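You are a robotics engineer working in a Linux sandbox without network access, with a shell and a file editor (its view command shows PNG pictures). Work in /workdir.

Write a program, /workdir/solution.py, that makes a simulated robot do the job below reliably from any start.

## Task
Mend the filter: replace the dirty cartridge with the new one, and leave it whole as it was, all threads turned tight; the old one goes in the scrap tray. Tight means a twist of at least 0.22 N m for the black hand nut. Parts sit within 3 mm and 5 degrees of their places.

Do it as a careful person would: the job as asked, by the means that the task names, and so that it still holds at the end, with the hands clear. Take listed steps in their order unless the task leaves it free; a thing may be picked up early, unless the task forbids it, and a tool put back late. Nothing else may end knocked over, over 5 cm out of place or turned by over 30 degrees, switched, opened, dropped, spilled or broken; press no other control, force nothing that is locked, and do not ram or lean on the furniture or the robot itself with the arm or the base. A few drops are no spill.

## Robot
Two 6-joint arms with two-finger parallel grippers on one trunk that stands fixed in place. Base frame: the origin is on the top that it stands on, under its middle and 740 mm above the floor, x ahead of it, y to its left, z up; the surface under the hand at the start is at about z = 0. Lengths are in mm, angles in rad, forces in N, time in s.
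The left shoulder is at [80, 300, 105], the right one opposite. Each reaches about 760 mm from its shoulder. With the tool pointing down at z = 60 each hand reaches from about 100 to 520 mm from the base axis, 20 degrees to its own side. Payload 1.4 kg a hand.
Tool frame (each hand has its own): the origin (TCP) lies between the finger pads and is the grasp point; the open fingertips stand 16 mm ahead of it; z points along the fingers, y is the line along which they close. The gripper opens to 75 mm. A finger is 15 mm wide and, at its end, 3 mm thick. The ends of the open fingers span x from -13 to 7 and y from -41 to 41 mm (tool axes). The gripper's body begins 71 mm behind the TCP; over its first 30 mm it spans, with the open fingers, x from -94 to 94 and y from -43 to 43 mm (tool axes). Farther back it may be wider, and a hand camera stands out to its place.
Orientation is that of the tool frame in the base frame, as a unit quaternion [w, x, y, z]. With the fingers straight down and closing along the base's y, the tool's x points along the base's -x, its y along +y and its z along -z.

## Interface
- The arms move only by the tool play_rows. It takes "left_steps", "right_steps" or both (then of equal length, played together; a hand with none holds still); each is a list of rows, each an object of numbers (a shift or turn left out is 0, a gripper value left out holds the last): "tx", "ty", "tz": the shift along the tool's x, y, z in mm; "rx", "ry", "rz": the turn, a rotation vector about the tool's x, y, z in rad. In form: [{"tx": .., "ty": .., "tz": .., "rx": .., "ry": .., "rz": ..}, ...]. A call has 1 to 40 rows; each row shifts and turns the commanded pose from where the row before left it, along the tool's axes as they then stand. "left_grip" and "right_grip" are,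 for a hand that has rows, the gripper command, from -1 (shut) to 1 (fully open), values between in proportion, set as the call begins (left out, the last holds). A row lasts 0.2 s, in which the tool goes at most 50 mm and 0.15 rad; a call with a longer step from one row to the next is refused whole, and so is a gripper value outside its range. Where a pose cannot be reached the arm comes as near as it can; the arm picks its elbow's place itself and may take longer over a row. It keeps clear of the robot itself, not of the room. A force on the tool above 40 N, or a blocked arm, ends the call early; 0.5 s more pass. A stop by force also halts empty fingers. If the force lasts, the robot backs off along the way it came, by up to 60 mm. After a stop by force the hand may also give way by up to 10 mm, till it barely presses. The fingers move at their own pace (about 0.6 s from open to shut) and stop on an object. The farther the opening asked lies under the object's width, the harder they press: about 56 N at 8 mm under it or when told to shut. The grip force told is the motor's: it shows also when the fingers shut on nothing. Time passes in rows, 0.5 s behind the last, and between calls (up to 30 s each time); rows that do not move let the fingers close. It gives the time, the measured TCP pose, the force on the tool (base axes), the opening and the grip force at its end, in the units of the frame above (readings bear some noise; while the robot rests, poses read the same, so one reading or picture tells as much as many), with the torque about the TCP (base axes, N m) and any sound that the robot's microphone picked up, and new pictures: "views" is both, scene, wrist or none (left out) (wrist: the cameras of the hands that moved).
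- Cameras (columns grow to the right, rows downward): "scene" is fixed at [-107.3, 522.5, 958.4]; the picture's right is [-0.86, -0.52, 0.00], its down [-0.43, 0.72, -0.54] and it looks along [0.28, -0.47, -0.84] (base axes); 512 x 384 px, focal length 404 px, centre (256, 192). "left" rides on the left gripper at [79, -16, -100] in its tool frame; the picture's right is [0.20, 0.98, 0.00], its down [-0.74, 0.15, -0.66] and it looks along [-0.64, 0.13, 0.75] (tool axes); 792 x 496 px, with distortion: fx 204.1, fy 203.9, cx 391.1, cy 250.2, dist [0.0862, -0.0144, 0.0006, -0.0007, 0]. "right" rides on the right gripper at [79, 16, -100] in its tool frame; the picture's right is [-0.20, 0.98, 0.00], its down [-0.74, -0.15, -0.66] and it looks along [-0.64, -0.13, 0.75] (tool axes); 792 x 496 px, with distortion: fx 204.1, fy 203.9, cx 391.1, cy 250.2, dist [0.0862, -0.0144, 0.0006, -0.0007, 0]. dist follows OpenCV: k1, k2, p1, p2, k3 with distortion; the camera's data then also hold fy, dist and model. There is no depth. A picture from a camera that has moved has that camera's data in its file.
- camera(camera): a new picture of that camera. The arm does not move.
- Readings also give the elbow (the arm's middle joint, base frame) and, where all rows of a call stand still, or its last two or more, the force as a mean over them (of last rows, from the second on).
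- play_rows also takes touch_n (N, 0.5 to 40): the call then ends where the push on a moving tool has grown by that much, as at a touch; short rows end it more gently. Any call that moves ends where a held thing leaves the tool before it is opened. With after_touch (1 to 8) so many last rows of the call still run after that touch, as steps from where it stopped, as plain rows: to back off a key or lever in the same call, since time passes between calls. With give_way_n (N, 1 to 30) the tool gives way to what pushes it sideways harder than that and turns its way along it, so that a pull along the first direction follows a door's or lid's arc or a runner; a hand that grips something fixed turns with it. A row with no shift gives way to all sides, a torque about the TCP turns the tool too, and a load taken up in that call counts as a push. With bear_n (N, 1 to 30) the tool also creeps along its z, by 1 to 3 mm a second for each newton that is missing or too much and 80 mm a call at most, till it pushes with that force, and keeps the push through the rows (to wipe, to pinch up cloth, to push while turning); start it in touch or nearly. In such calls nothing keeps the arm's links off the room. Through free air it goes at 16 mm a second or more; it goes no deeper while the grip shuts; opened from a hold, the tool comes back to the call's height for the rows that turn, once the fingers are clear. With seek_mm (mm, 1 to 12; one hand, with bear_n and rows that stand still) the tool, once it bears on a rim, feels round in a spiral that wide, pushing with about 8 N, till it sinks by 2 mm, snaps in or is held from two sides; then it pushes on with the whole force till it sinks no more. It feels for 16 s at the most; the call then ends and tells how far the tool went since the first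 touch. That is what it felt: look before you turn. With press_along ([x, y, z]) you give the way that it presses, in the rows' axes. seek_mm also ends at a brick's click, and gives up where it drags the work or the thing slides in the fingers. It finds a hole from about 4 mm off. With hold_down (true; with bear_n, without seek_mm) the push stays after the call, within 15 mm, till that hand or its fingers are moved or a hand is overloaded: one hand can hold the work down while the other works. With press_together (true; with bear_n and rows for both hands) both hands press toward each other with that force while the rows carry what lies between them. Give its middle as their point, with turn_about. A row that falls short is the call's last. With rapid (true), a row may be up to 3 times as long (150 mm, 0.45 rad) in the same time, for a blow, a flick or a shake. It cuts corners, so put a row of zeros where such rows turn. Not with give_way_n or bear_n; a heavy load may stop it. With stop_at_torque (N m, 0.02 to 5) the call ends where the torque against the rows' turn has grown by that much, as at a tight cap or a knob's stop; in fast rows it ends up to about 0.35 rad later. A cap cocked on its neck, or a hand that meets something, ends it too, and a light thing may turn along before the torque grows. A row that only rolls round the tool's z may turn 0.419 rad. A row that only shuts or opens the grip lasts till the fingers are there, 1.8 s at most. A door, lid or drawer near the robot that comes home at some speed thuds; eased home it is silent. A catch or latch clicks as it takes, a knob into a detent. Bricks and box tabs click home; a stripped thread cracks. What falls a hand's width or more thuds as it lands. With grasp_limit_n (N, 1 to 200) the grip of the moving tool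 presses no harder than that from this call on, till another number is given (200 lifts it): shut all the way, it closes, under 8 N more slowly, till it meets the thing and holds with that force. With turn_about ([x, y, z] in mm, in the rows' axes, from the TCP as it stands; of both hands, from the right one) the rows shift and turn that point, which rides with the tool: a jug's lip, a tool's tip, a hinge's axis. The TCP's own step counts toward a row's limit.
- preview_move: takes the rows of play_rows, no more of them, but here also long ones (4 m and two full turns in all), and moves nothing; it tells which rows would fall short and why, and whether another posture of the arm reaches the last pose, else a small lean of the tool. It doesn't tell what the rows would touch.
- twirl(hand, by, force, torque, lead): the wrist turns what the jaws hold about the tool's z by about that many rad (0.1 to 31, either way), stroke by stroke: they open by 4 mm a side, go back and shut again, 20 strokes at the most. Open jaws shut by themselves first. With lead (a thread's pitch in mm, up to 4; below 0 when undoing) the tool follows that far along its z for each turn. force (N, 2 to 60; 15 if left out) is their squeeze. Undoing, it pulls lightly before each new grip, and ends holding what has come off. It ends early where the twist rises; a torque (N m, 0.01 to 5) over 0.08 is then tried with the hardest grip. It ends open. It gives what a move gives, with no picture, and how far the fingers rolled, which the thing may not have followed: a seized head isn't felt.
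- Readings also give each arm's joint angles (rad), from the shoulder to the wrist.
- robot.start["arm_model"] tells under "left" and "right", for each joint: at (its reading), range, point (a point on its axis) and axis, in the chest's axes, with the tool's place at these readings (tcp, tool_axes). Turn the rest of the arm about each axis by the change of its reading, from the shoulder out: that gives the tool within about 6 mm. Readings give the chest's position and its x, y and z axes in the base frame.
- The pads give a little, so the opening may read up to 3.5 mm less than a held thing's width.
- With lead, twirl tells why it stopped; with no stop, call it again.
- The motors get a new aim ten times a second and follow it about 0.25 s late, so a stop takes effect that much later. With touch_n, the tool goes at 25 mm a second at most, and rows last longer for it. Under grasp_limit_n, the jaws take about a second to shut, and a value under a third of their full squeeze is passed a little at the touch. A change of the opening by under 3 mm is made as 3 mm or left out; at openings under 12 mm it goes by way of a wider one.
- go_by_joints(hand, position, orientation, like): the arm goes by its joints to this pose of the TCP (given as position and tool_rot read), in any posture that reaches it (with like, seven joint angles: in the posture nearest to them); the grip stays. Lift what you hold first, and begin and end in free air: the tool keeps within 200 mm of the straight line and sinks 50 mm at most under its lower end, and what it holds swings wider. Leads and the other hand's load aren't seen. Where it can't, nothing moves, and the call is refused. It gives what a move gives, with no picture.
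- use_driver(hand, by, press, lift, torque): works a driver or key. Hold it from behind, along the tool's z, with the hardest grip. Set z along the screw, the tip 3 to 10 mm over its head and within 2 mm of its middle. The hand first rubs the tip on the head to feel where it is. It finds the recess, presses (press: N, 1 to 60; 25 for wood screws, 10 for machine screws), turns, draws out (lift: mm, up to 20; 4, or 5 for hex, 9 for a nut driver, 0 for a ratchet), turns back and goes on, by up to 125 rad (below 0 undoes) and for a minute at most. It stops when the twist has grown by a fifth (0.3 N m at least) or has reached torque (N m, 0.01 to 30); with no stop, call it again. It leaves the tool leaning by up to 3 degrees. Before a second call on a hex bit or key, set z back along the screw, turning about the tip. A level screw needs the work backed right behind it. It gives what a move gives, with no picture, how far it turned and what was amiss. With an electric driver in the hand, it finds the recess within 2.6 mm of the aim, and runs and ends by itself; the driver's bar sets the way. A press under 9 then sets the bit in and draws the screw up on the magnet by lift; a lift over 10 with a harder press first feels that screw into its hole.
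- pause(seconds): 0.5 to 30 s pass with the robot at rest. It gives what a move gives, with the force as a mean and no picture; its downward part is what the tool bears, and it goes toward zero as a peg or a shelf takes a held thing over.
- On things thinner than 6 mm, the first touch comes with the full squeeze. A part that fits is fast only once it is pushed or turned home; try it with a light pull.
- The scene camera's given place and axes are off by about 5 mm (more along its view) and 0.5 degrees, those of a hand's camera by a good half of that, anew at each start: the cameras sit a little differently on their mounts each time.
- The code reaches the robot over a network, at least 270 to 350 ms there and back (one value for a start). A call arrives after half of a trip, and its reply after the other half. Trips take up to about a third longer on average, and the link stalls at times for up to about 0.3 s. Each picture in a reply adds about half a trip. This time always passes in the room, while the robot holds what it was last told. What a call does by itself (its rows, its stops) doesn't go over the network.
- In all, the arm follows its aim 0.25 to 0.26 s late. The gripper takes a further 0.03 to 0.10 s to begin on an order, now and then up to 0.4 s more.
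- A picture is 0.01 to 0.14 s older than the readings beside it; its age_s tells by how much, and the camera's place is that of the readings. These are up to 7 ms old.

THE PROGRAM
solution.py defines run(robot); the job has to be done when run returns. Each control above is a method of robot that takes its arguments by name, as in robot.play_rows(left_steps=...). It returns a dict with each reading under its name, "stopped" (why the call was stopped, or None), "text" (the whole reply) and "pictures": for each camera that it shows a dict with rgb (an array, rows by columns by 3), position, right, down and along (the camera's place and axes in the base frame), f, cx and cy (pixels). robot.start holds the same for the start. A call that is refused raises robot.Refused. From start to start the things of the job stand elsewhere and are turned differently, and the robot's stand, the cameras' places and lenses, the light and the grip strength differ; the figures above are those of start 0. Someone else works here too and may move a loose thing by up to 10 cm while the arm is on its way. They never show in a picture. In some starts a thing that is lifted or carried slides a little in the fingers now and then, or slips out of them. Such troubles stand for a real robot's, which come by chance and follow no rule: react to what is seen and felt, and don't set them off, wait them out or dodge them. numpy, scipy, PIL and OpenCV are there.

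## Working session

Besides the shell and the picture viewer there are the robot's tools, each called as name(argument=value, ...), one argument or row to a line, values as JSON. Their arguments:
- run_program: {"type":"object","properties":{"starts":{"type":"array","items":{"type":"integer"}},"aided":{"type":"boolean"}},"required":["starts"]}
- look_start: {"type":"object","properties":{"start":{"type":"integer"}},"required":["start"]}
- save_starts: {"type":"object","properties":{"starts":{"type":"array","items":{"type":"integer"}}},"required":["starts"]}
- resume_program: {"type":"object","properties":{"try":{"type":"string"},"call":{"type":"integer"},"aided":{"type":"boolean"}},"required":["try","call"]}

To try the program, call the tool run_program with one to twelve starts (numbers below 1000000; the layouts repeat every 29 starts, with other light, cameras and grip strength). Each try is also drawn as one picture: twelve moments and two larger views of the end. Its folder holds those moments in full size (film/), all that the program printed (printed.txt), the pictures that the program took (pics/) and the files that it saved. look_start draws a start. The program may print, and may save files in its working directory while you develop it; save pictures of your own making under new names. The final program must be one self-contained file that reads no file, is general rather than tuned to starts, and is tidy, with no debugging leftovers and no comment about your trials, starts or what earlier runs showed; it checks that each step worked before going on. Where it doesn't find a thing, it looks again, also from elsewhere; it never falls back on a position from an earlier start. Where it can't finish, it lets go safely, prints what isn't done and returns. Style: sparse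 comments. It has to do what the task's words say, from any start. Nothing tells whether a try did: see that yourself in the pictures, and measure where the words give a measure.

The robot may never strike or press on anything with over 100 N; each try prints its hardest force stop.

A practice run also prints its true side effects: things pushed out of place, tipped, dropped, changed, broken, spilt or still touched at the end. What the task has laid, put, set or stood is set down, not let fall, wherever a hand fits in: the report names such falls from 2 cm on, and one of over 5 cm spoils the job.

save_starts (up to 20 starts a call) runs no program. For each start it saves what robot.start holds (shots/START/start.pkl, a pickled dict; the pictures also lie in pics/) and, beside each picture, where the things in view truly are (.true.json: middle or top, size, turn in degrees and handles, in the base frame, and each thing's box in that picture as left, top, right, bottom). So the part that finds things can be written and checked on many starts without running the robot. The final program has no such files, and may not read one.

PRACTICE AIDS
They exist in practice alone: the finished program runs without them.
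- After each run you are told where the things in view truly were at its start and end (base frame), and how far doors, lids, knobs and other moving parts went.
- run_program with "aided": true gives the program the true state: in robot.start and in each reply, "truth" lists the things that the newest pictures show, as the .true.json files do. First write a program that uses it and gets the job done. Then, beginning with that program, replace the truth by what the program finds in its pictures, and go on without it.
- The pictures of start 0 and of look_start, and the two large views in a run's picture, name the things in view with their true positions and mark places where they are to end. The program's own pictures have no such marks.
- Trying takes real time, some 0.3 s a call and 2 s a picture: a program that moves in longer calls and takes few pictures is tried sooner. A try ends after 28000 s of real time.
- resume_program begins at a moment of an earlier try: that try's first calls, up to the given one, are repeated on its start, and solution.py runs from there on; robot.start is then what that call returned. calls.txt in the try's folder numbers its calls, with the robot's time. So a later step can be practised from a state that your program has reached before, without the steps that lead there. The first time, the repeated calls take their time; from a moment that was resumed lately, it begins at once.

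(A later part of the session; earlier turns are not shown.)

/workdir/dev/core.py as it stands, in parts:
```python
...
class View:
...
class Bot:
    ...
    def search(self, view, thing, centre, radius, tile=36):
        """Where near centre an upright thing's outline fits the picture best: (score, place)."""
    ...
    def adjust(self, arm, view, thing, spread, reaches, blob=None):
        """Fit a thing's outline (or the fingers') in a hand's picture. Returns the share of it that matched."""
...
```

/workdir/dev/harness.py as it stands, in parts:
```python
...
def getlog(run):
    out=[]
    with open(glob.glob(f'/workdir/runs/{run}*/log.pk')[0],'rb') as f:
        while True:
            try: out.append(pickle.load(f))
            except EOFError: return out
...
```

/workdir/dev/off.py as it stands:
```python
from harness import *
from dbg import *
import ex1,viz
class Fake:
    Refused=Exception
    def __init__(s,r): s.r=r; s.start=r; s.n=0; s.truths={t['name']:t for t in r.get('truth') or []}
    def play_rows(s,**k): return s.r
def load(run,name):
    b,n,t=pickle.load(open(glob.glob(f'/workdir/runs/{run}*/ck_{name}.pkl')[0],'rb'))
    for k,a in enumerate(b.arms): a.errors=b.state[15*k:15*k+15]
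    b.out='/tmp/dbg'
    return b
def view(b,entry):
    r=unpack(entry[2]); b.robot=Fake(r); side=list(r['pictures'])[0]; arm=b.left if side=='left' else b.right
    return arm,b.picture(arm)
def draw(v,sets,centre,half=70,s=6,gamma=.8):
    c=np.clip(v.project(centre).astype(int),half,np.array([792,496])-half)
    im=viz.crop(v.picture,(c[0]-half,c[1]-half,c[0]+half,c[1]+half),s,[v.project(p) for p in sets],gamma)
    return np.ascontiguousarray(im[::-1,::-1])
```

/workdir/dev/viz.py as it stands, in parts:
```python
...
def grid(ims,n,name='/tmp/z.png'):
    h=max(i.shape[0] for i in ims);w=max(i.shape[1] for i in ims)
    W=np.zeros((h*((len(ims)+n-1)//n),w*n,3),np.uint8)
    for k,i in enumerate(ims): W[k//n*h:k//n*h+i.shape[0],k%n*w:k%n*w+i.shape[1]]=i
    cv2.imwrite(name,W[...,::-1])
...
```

resume_program(
  try="012_start0",
  call=406,
  aided=true,
)

```text
start 0: the program ran to its end; ended at 1194 s after 139 calls; force stops 0; side effects: none; picture: runs/013_start0/film.png
truly, at the start (base frame, mm): water filter base middle [210.0, -47.0, 76.0], turned -84.0 degrees; cartridge middle [295.0, -248.0, 45.0], turned -16.0 degrees; clear filter housing middle [197.0, -86.0, 87.0], turned -84.0 degrees; black hand nut middle [197.0, -86.0, 153.0], turned -84.0 degrees; dirty cartridge middle [197.0, -86.0, 75.0], turned -84.0 degrees; scrap top [255.0, 380.0, 4.0], turned -90.0 degrees; scrap tray middle [255.0, 380.0, 15.0], turned -90.0 degrees; leaflet middle [479.0, -152.0, 133.0], turned -94.0 degrees
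truly, at the end (base frame, mm): water filter base middle [216.0, -54.0, 76.0], turned -101.0 degrees; cartridge middle [193.0, -87.0, 75.0], turned 13.0 degrees; clear filter housing middle [192.0, -87.0, 87.0], turned -98.0 degrees; black hand nut middle [192.0, -88.0, 152.0], turned -24.0 degrees; dirty cartridge middle [252.0, 372.0, 49.0], turned 9.0 degrees; scrap top [255.0, 380.0, 4.0], turned -90.0 degrees; scrap tray middle [255.0, 380.0, 15.0], turned -90.0 degrees; leaflet middle [479.0, -152.0, 133.0], turned -94.0 degrees
.6 
    nut -4.0 [144.0, 161.0] base -85.0 [211.0, -48.0, 76.0] housing -83.0
522 t1163 r 3  p [196.7 -88.5 164.7] lag [2.  1.3 0.7] [ 0.2 -0.9  2. ] F [4.1 0.3 2.6] M [0.14 0.24 0.34] w 34.3 29.9 
    nut -4.0 [144.0, 161.0] base -85.0 [211.0, -48.0, 76.0] housing -83.0
524 t1166 r 3  p [196.6 -88.  165. ] lag [2.  1.7 1. ] [-0.1 -1.1  2.7] F [4.1 1.5 1. ] M [0.   0.17 0.43] w 33.9 29.4 
    nut -4.0 [144.0, 161.0] base -86.0 [211.0, -49.0, 76.0] housing -84.0
526 t1168 r 3  p [196.6 -88.1 165. ] lag [2.2 1.4 0.9] [-0.1 -1.2  3.6] F [2.9 0.7 1.2] M [0.17 0.07 0.59] w 33.9 29.2 
    nut -6.0 [144.0, 161.0] base -87.0 [211.0, -49.0, 76.0] housing -84.0
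528 t1172 r 3  p [197.2 -88.7 164.9] lag [3.  0.6 0.8] [-0.2 -1.   3.1] F [-0.3 -1.8 -0.7] M [ 0.04 -0.14  0.54] w 33.9 32.5 
    nut -8.0 [144.0, 161.0] base -88.0 [212.0, -49.0, 76.0] housing -86.0
530 t1174 r 3  p [196.6 -88.8 164.9] lag [2.4 0.4 0.8] [-0.3 -1.4  3.9] F [1.9 0.8 4. ] M [-0.15  0.03  0.59] w 33.9 32.6 
    nut -9.0 [144.0, 161.0] base -89.0 [212.0, -50.0, 76.0] housing -87.0
532 t1177 r 3  p [195.8 -88.4 164.9] lag [1.7 0.6 0.7] [-0.6 -1.   3.3] F [ 0.  -1.9 -0.4] M [-0.16 -0.09  0.53] w 33.9 33.0 
    nut -12.0 [144.0, 161.0] base -92.0 [213.0, -51.0, 76.0] housing -90.0
534 t1180 r 3  p [194.8 -89.  165. ] lag [ 0.8 -0.2  0.8] [-0.6 -0.9  3.5] F [1.  1.9 2.6] M [-0.29  0.08  0.58] w 33.9 33.7 
    nut -15.0 [144.0, 161.0] base -94.0 [213.0, -52.0, 76.0] housing -91.0
536 t1182 r 3  p [195.  -89.1 164.9] lag [ 1.2 -0.5  0.7] [-0.7 -0.8  4.1] F [ 2.3 -1.7 -0.1] M [-0.06  0.    0.67] w 33.9 33.3 
    nut -17.0 [144.0, 161.0] base -95.0 [214.0, -52.0, 76.0] housing -93.0
538 t1185 r 3  p [193.6 -88.9 164.6] lag [-0.2 -0.4  0.4] [-0.8 -0.7  4. ] F [2.1 1.  4.4] M [-0.26  0.14  0.67] w 33.9 33.8 
    nut -19.0 [144.0, 161.0] base -97.0 [214.0, -53.0, 76.0] housing -95.0
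540 t1188 r 3  p [194.2 -89.4 164.6] lag [ 0.4 -1.1  0.4] [-0.7 -1.   4.5] F [1.8 0.7 4.4] M [-0.42  0.04  0.66] w 33.9 34.2 
    nut -21.0 [144.0, 161.0] base -98.0 [215.0, -54.0, 76.0] housing -96.0
542 t1190 r 3  p [194.1 -89.1 164.6] lag [ 0.5 -1.1  0.4] [-0.7 -0.8  4.3] F [1.4 1.6 3.8] M [-0.25 -0.04  0.71] w 33.9 34.1 
    nut -24.0 [144.0, 161.0] base -101.0 [216.0, -54.0, 76.0] housing -98.0
544 t1193 r 2 {'right_grip': 0.22666666666666657} p [193.2 -86.8 164.4] lag [-0.4  1.2  0.3] [ 0.4 -0.3  0.4] F [0.8 1.2 0.7] M [0.03 0.02 0.07] w 46.0 0.1 
    nut -24.0 [144.0, 161.0] base -101.0 [216.0, -54.0, 76.0] housing -98.0
```

```bash
cd /workdir; cat runs/013_start0/printed.txt | cut -c1-250 | grep -v "w 4[56]"
```

```text
408 t843 r 2 {'right_grip': -1.0} p [199.8 -90.6 171.1] lag [0.1 0.1 0.2] [-0.2  0.1  0.2] F [ 0.3 -0.6  0.3] M [ 0.   -0.03 -0.01] w 35.1 21.7 
409 t851 r 20 {'stop_at_torque': 0.15} p [194.1 -87.8 170.9] lag [ 0.8 -0.9  0.5] [-0.2  0.1  1. ] F [ 0.7 -0.8  0.3] M [-0.37  0.04  0.06] w 35.1 21.8 
413 t860 r 2 {'right_grip': -1.0} p [199.7 -90.6 171.2] lag [0.  0.1 0.7] [-0.  -0.1  0.4] F [ 0.7 -0.2  0. ] M [ 0.02 -0.02  0.01] w 34.7 21.6 
414 t867 r 20 {'stop_at_torque': 0.15} p [193.5 -87.6 170.9] lag [ 0.1 -0.7  0.8] [-0.3 -0.   1. ] F [ 1.  -4.2  0.7] M [0.34 0.08 0.06] w 34.7 21.6 
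418 t876 r 2 {'right_grip': -1.0} p [199.5 -90.4 169.7] lag [-0.2  0.3 -0.3] [ 0.2 -0.2  0.4] F [ 1.7  0.5 -0.2] M [-0.07  0.05 -0.05] w 34.3 21.4 
419 t884 r 20 {'stop_at_torque': 0.15} p [193.4 -87.5 169.4] lag [ 0.1 -0.6 -0.2] [ 0.1 -0.2  1.1] F [-0.2 -1.5 -0.1] M [-0.24 -0.02  0.05] w 34.3 21.6 
422 t893 r 2 {'right_grip': -1.0} p [199.7 -90.1 169.7] lag [0.  0.6 0.1] [0.1 0.  0.2] F [-0.7  0.2  1. ] M [ 0.02 -0.15 -0.02] w 34.7 21.3 
423 t899 r 20 {'stop_at_torque': 0.15} p [194.1 -87.2 169.6] lag [ 0.7 -0.3  0.4] [-0.1 -0.3  1.3] F [ 1.2 -1.4 -0.4] M [-0.35  0.05  0.08] w 34.7 21.6 
426 t907 r 2 {'right_grip': -1.0} p [199.6 -90.3 170.1] lag [-0.1  0.4  0.9] [ 0.1 -0.   0.3] F [-0.2  1.5  0.4] M [-0.08  0.05  0.01] w 35.1 21.7 
427 t914 r 20 {'stop_at_torque': 0.15} p [194.3 -87.8 169.8] lag [ 1.  -0.9  1. ] [-0.  -0.   0.9] F [ 1.1 -0.3  0.7] M [-0.33  0.06  0.07] w 35.1 21.7 
431 t923 r 2 {'right_grip': -1.0} p [199.7 -90.8 168.7] lag [ 0.  -0.1 -0.2] [-0.1  0.   0.2] F [ 0.8 -0.2  0.4] M [-0.04  0.16  0.04] w 35.1 21.8 
432 t931 r 20 {'stop_at_torque': 0.15} p [193.1 -87.7 168.5] lag [-0.3 -0.8 -0. ] [-0.   0.1  1. ] F [ 1.1 -0.8 -0.4] M [0.05 0.13 0.03] w 35.1 20.9 
436 t940 r 2 {'right_grip': -1.0} p [200.7 -91.4 168.9] lag [ 1.  -0.7  0.5] [ 0.1 -0.2  0.1] F [0.9 2.6 3.9] M [-0.2   0.1  -0.01] w 34.7 21.7 
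437 t947 r 20 {'stop_at_torque': 0.15} p [193.1 -87.9 168.5] lag [-0.3 -1.1  0.4] [-0.2  0.2  1.1] F [ 0.2 -2.   1.2] M [-0.19 -0.04  0.08] w 34.7 20.9 
440 t955 r 2 {'right_grip': -1.0} p [199.6 -90.5 168.1] lag [-0.1  0.2  0.1] [-0.  -0.2  0.1] F [ 1.2 -1.1  0.1] M [0.   0.17 0.06] w 34.3 21.0 
441 t963 r 20 {'stop_at_torque': 0.15} p [193.3 -87.6 167.7] lag [-0.1 -0.7  0.1] [ 0.  -0.   0.8] F [ 0.6 -1.9  0.1] M [-0.22  0.16  0.08] w 34.3 21.4 
445 t972 r 2 {'right_grip': -1.0} p [199.6 -90.  168.3] lag [-0.1  0.7  0.6] [-0.1  0.   0.2] F [ 0.6  0.3 -0.2] M [-0.06  0.02 -0.01] w 35.1 21.8 
446 t981 r 20 {'stop_at_torque': 0.15} p [193.6 -87.6 167.9] lag [ 0.2 -0.7  0.7] [-0.2 -0.   0.7] F [1.9 1.  0. ] M [0.04 0.13 0.07] w 34.7 21.1 
449 t990 r 2 {'right_grip': -1.0} p [199.8 -90.1 167.5] lag [0.1 0.5 0.2] [-0.1  0.1 -0.1] F [0.6 1.1 0.5] M [-0.01  0.05  0.  ] w 35.1 22.1 
450 t997 r 20 {'stop_at_torque': 0.15} p [194.1 -87.7 167.3] lag [ 0.7 -0.8  0.5] [-0.2 -0.   0.9] F [ 1.6 -2.8 -0.6] M [0.   0.06 0.06] w 35.1 21.7 
454 t1007 r 2 {'right_grip': -1.0} p [199.8 -90.6 167. ] lag [0.1 0.  0.1] [-0.2 -0.1  0.2] F [-1.  -2.3  0. ] M [ 0.24 -0.29  0.  ] w 35.1 21.6 
455 t1014 r 20 {'stop_at_torque': 0.15} p [193.  -87.6 166.6] lag [-0.4 -0.7  0.3] [ 0.1 -0.   1. ] F [ 0.5 -1.9  0.2] M [-0.23  0.05  0.1 ] w 35.1 21.6 
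458 t1022 r 2 {'right_grip': -1.0} p [200.4 -90.4 166. ] lag [ 0.8  0.2 -0.5] [-0.1  0.2  0.1] F [-3.  -2.5  0.5] M [ 0.18 -0.22 -0.05] w 34.3 21.3 
459 t1030 r 20 {'stop_at_torque': 0.15} p [193.4 -87.4 166.1] lag [ 0.  -0.5  0.1] [-0.1 -0.   0.5] F [ 1.8 -2.3  1.1] M [-0.06  0.12  0.08] w 34.3 21.0 
463 t1039 r 2 {'right_grip': -1.0} p [199.7 -90.9 165.8] lag [-0.  -0.3 -0.2] [ 0.1 -0.2 -0. ] F [2.  2.1 2.2] M [-0.14  0.12  0.03] w 34.7 21.7 
464 t1046 r 20 {'stop_at_torque': 0.15} p [193.  -87.7 165.7] lag [-0.4 -0.8 -0. ] [-0.1  0.2  0.9] F [-0.6 -1.1 -0.3] M [-0.25  0.01  0.06] w 34.3 20.8 
467 t1054 r 2 {'right_grip': -1.0} p [199.6 -90.7 165.5] lag [-0.1 -0.1 -0.1] [ 0.1 -0.1  0.2] F [1.7 1.8 2.4] M [-0.12  0.14  0.03] w 35.1 21.5 
468 t1062 r 20 {'stop_at_torque': 0.15} p [193.6 -87.3 165.2] lag [ 0.2 -0.4 -0.2] [-0.3  0.3  0.6] F [2.2 2.3 0.7] M [-0.16  0.1   0.07] w 34.7 21.1 
    nut -97.0 [145.0, 162.0] base -84.0 [210.0, -48.0, 76.0] housing -82.0
472 t1071 r 2 {'right_grip': -1.0} p [200.1 -90.5 165.2] lag [ 0.5  0.1 -0. ] [ 0.1  0.1 -0.1] F [0.  0.6 0.3] M [-0.12  0.16 -0.01] w 35.1 21.9 
473 t1078 r 20 {'stop_at_torque': 0.15} p [193.5 -87.7 165.4] lag [ 0.1 -0.8  0.6] [0.1 0.1 0.8] F [ 0.2 -1.6 -0.9] M [-0.32  0.09  0.05] w 35.1 21.8 
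    nut 149.0 [144.0, 161.0] base -84.0 [210.0, -48.0, 76.0] housing -82.0
477 t1088 r 2 {'right_grip': -1.0} p [200.1 -90.8 165. ] lag [ 0.4 -0.1  0.2] [-0.1 -0.  -0.2] F [-2.4 -1.1  0.2] M [-0.01 -0.08 -0.06] w 34.7 21.7 
478 t1096 r 20 {'stop_at_torque': 0.15} p [193.6 -87.9 165.1] lag [ 0.2 -1.   0.7] [0.1 0.2 1. ] F [ 0.7 -1.8 -0.8] M [-0.33 -0.02  0.09] w 34.7 21.2 
    nut 37.0 [144.0, 161.0] base -84.0 [210.0, -48.0, 76.0] housing -82.0
483 t1106 r 2 {'right_grip': -1.0} p [199.8 -91.5 164.6] lag [ 0.2 -0.8  0.2] [-0.  -0.   0.3] F [ 0.  -0.4 -0.6] M [ 0.    0.07 -0.03] w 34.3 20.4 
484 t1108 r 20 {'stop_at_torque': 0.15} p [198.9 -91.9 164.7] lag [ 7.1 -5.4  1. ] [-4.5 -7.3 99.8] F [-2.1 -2.4  0.4] M [ 0.12 -0.29 -0.11] w 34.3 20.9 stopped in row 4 (right hand): the torque grew by the amount asked; the commanded pose is 
    nut 23.0 [144.0, 161.0] base -84.0 [210.0, -48.0, 76.0] housing -82.0
CHECKPOINT seated after call 485
0.7673165599256997
489 t1118 r 2 {'grasp_limit_n': 40, 'right_grip': -1.0} p [198.2 -91.1 164.9] lag [ 0.2 -0.   0.6] [-0.1 -0.3  0.2] F [ 0.8 -0.6  1.7] M [0.02 0.03 0.11] w 34.7 37.2 
490 t1120 r 3  p [198.3 -91.4 164.8] lag [ 0.5 -0.3  0.6] [ 0.1 -0.4  1.3] F [1.3 0.9 1.7] M [-0.06 -0.12  0.16] w 34.7 36.8 
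    nut 21.0 [144.0, 161.0] base -84.0 [210.0, -48.0, 76.0] housing -82.0
492 t1123 r 3  p [198.5 -91.6 164.8] lag [ 0.9 -0.5  0.6] [-0.2 -0.3  1.9] F [1.1 1.2 2.1] M [-0.08 -0.24  0.18] w 34.7 36.5 
    nut 19.0 [144.0, 161.0] base -84.0 [210.0, -48.0, 76.0] housing -82.0
494 t1126 r 3  p [197.8 -91.2 164.5] lag [ 0.4 -0.1  0.3] [ 0.  -0.5  2. ] F [-0.1 -2.7  1.6] M [ 0.08 -0.12  0.34] w 34.7 36.7 
    nut 16.0 [144.0, 161.0] base -84.0 [210.0, -48.0, 76.0] housing -82.0
496 t1128 r 3  p [197.7 -91.4 164.8] lag [ 0.5 -0.3  0.6] [-0.3 -0.6  2.1] F [-0.1  1.   1.4] M [ 0.07 -0.28  0.34] w 34.7 36.9 
    nut 13.0 [144.0, 161.0] base -84.0 [210.0, -48.0, 76.0] housing -82.0
498 t1131 r 3  p [197.4 -91.2 164.9] lag [ 0.4 -0.1  0.6] [-0.3 -0.5  2.7] F [1.4 0.  0.1] M [0.1  0.11 0.39] w 34.7 36.9 
    nut 11.0 [144.0, 161.0] base -84.0 [210.0, -48.0, 76.0] housing -82.0
500 t1134 r 3  p [197.1 -91.1 164.9] lag [ 0.3 -0.1  0.6] [-0.4 -0.7  2.8] F [ 0.6 -1.2 -1. ] M [0.04 0.07 0.43] w 34.7 36.5 
    nut 8.0 [144.0, 161.0] base -84.0 [210.0, -48.0, 76.0] housing -82.0
502 t1136 r 3  p [197.2 -91.3 164.8] lag [ 0.6 -0.3  0.5] [-0.4 -0.8  3. ] F [ 0.8 -3.6  0. ] M [ 0.1  -0.09  0.49] w 34.7 36.6 
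    nut 6.0 [144.0, 161.0] base -84.0 [210.0, -48.0, 76.0] housing -82.0
504 t1139 r 3  p [197.  -91.4 164.8] lag [ 0.7 -0.5  0.6] [-0.3 -0.7  3.2] F [ 2.8 -0.7  2.9] M [0.07 0.23 0.57] w 34.7 37.1 
    nut 3.0 [144.0, 161.0] base -84.0 [210.0, -48.0, 76.0] housing -82.0
506 t1142 r 3  p [196.8 -91.2 164.7] lag [ 0.7 -0.4  0.5] [-0.4 -0.7  3.6] F [2.5 0.1 2.4] M [0.12 0.18 0.59] w 34.7 36.8 
    nut 1.0 [144.0, 161.0] base -85.0 [211.0, -48.0, 76.0] housing -82.0
508 t1144 r 3  p [196.9 -91.1 164.7] lag [ 1.  -0.4  0.4] [-0.6 -0.9  3.6] F [2.3 0.  3. ] M [0.1  0.17 0.63] w 34.7 37.0 
    nut -1.0 [144.0, 161.0] base -85.0 [211.0, -48.0, 76.0] housing -83.0
510 t1147 r 3  p [196.8 -91.5 164.7] lag [ 1.1 -0.9  0.4] [-0.6 -0.8  3.8] F [ 2.  -0.3  0.8] M [0.03 0.15 0.66] w 34.7 37.7 
    nut -2.0 [144.0, 161.0] base -85.0 [211.0, -48.0, 76.0] housing -83.0
512 t1150 r 3  p [196.2 -91.4 164.7] lag [ 0.7 -0.8  0.5] [-0.4 -0.9  3.4] F [1.5 0.4 0.4] M [-0.07 -0.08  0.52] w 34.7 33.8 
    nut -2.0 [144.0, 161.0] base -85.0 [211.0, -48.0, 76.0] housing -83.0
514 t1152 r 3  p [196.6 -90.5 165. ] lag [ 1.2 -0.1  0.8] [-0.2 -0.8  2.9] F [1.6 1.3 0.6] M [-0.11 -0.11  0.48] w 34.7 33.5 
    nut -3.0 [144.0, 161.0] base -85.0 [211.0, -48.0, 76.0] housing -83.0
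516 t1155 r 3  p [196.4 -90.1 165.1] lag [1.2 0.1 1. ] [-0.1 -1.   2.8] F [3.4 1.3 1.5] M [-0.09 -0.07  0.42] w 34.7 33.8 
    nut -3.0 [144.0, 161.0] base -85.0 [211.0, -48.0, 76.0] housing -83.0
518 t1158 r 3  p [196.6 -89.3 165.1] lag [1.5 0.8 0.9] [-0.1 -0.7  2.1] F [2.3 1.1 1.9] M [-0.04  0.04  0.37] w 34.7 32.8 
    nut -3.0 [144.0, 161.0] base -85.0 [211.0, -48.0, 76.0] housing -83.0
520 t1160 r 3  p [196.2 -88.9 164.9] lag [1.4 1.1 0.7] [-0.1 -0.8  2.2] F [ 2.1 -0.2  0.9] M [0.19 0.18 0.34] w 34.3 31.6 
    nut -4.0 [144.0, 161.0] base -85.0 [211.0, -48.0, 76.0] housing -83.0
522 t1163 r 3  p [196.7 -88.5 164.7] lag [2.  1.3 0.7] [ 0.2 -0.9  2. ] F [4.1 0.3 2.6] M [0.14 0.24 0.34] w 34.3 29.9 
    nut -4.0 [144.0, 161.0] base -85.0 [211.0, -48.0, 76.0] housing -83.0
524 t1166 r 3  p [196.6 -88.  165. ] lag [2.  1.7 1. ] [-0.1 -1.1  2.7] F [4.1 1.5 1. ] M [0.   0.17 0.43] w 33.9 29.4 
    nut -4.0 [144.0, 161.0] base -86.0 [211.0, -49.0, 76.0] housing -84.0
526 t1168 r 3  p [196.6 -88.1 165. ] lag [2.2 1.4 0.9] [-0.1 -1.2  3.6] F [2.9 0.7 1.2] M [0.17 0.07 0.59] w 33.9 29.2 
    nut -6.0 [144.0, 161.0] base -87.0 [211.0, -49.0, 76.0] housing -84.0
528 t1172 r 3  p [197.2 -88.7 164.9] lag [3.  0.6 0.8] [-0.2 -1.   3.1] F [-0.3 -1.8 -0.7] M [ 0.04 -0.14  0.54] w 33.9 32.5 
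    nut -8.0 [144.0, 161.0] base -88.0 [212.0, -49.0, 76.0] housing -86.0
530 t1174 r 3  p [196.6 -88.8 164.9] lag [2.4 0.4 0.8] [-0.3 -1.4  3.9] F [1.9 0.8 4. ] M [-0.15  0.03  0.59] w 33.9 32.6 
    nut -9.0 [144.0, 161.0] base -89.0 [212.0, -50.0, 76.0] housing -87.0
532 t1177 r 3  p [195.8 -88.4 164.9] lag [1.7 0.6 0.7] [-0.6 -1.   3.3] F [ 0.  -1.9 -0.4] M [-0.16 -0.09  0.53] w 33.9 33.0 
    nut -12.0 [144.0, 161.0] base -92.0 [213.0, -51.0, 76.0] housing -90.0
534 t1180 r 3  p [194.8 -89.  165. ] lag [ 0.8 -0.2  0.8] [-0.6 -0.9  3.5] F [1.  1.9 2.6] M [-0.29  0.08  0.58] w 33.9 33.7 
    nut -15.0 [144.0, 161.0] base -94.0 [213.0, -52.0, 76.0] housing -91.0
536 t1182 r 3  p [195.  -89.1 164.9] lag [ 1.2 -0.5  0.7] [-0.7 -0.8  4.1] F [ 2.3 -1.7 -0.1] M [-0.06  0.    0.67] w 33.9 33.3 
    nut -17.0 [144.0, 161.0] base -95.0 [214.0, -52.0, 76.0] housing -93.0
538 t1185 r 3  p [193.6 -88.9 164.6] lag [-0.2 -0.4  0.4] [-0.8 -0.7  4. ] F [2.1 1.  4.4] M [-0.26  0.14  0.67] w 33.9 33.8 
    nut -19.0 [144.0, 161.0] base -97.0 [214.0, -53.0, 76.0] housing -95.0
540 t1188 r 3  p [194.2 -89.4 164.6] lag [ 0.4 -1.1  0.4] [-0.7 -1.   4.5] F [1.8 0.7 4.4] M [-0.42  0.04  0.66] w 33.9 34.2 
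    nut -21.0 [144.0, 161.0] base -98.0 [215.0, -54.0, 76.0] housing -96.0
542 t1190 r 3  p [194.1 -89.1 164.6] lag [ 0.5 -1.1  0.4] [-0.7 -0.8  4.3] F [1.4 1.6 3.8] M [-0.25 -0.04  0.71] w 33.9 34.1 
    nut -24.0 [144.0, 161.0] base -101.0 [216.0, -54.0, 76.0] housing -98.0
    nut -24.0 [144.0, 161.0] base -101.0 [216.0, -54.0, 76.0] housing -98.0
```

```bash
cd /workdir/dev
cat > t6.py <<'E'
from off import *
L=getlog('008'); b=load('008','lifted'); b.base.riders=[b.old]; b.housing.pose=None; ims=[]
SP=np.array([(65,17),(80,17),(95,17),(101,25),(101,60),(101,100),(101,132),(107,144),(120,147),(133,144),(139,132),(139,115)])
az=rad(60)
P=np.c_[SP[:,0]*np.cos(az),SP[:,0]*np.sin(az),SP[:,1]]
for n in (237,239):
    arm,v=view(b,L[n-221]); b.adjust(arm,v,b.base,FIXED,(8,4,2.5))
    ims.append(draw(v,[P+b.base.place],P[4]+b.base.place,150,3))
L=getlog('006'); b=load('007','a'); b.base.riders=[b.old,b.housing]
for n in (5,7,17,19):
    arm,v=view(b,L[n]); b.adjust(arm,v,b.base,FIXED,(8,4,2.5))
    ims.append(draw(v,[P+b.base.place],P[4]+b.base.place,90,5))
viz.grid(ims,3)
E
python t6.py
cat > t7.py <<'E'
from off import *
import json,time
for s in range(40):
    st=pickle.load(open(f'/workdir/shots/{s}/start.pkl','rb'))
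    T={t['name']:t for t in json.load(open(glob.glob(f'/workdir/shots/{s}/pics/*scene*.true.json')[0]))['things']}
    b=Bot(Fake(st)); v=View(st['pictures']['scene']); t0=time.time()
    sc,pl=b.search(v,b.base,np.array([230,0,0.]),220)
    print(s,'%.2f'%sc,pl[:2]-T['black hand nut']['centre'][:2],'%.1fs'%(time.time()-t0),end=' | ')
E
python t7.py
```

```text
0   see filter base n 95 match 0.94 med 0.17 surprise 12 at [196.9 -88.1  -0.4] tilt [-0.  0.] truth [195.0, -87.0, 223.0] 0
0   see filter base n 54 match 0.88 med 0.16 surprise 4 at [198.2 -87.6   0.7] tilt [0.1 0.1] truth [195.0, -87.0, 223.0] 0
0   see filter base n 133 match 0.88 med 0.31 surprise 3 at [198.9 -86.4   0.4] tilt [-0.1  0. ] truth [197.0, -86.0, 87.0] 0
0   see filter base n 131 match 0.90 med 0.28 surprise 2 at [199.1 -86.8  -0.5] tilt [0.1 0. ] truth [197.0, -86.0, 87.0] 0
0   see filter base n 138 match 0.90 med 0.22 surprise 3 at [198.9 -87.   -0.5] tilt [ 0.1 -0.2] truth [197.0, -86.0, 87.0] 0
0   see filter base n 137 match 0.90 med 0.31 surprise 2 at [199.  -86.3   0.4] tilt [0.  0.1] truth [197.0, -86.0, 87.0] 0
0 0.87 [-3.  2.] 0.9s | 1 0.92 [-2. 27.] 1.0s | 2 0.90 [-3. -5.] 0.8s | 3 0.88 [ 1. -9.] 1.1s | 4 0.89 [1. 1.] 1.1s | 5 0.91 [-9.  4.] 1.0s | 6 0.91 [-2.  9.] 1.0s | 7 0.92 [ 5. -2.] 1.1s | 8 0.87 [ 6. -3.] 1.0s | 9 0.88 [ 8. 10.] 0.9s | 10 0.92 [-3.  2.] 1.0s | 11 0.93 [-6.  7.] 1.0s | 12 0.92 [-4. -2.] 1.2s | 13 0.92 [-19.  11.] 1.1s | 14 0.89 [ 4. 11.] 0.9s | 15 0.92 [-4.  0.] 1.0s | 16 0.90 [-7. -4.] 0.9s | 17 0.90 [8. 1.] 1.0s | 18 0.89 [ 5. -1.] 0.9s | 19 0.91 [ 8. -1.] 0.9s | 20 0.91 [-12.   3.] 0.9s | 21 0.91 [6. 1.] 1.0s | 22 0.91 [ 1. -1.] 0.9s | 23 0.90 [-12.  -5.] 1.1s | 24 0.92 [3. 5.] 1.1s | 25 0.89 [-1.  6.] 0.9s | 26 0.92 [ 6. -4.] 0.9s | 27 0.91 [ 5. 10.] 0.9s |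 28 0.92 [-15.  -1.] 1.0s | 29 0.88 [ 3. -7.] 0.9s | 30 0.92 [-5. -9.] 0.9s | 31 0.93 [0. 4.] 1.1s | 32 0.91 [-5.  0.] 1.1s | 33 0.87 [-2. -5.] 0.9s | 34 0.91 [3. 4.] 1.1s | 35 0.92 [ 1. -6.] 0.9s | 36 0.63 [ 8. -2.] 0.7s | 37 0.89 [-6.  0.] 1.0s | 38 0.91 [-1. -2.] 1.0s | 39 0.92 [6. 2.] 1.1s | 
```

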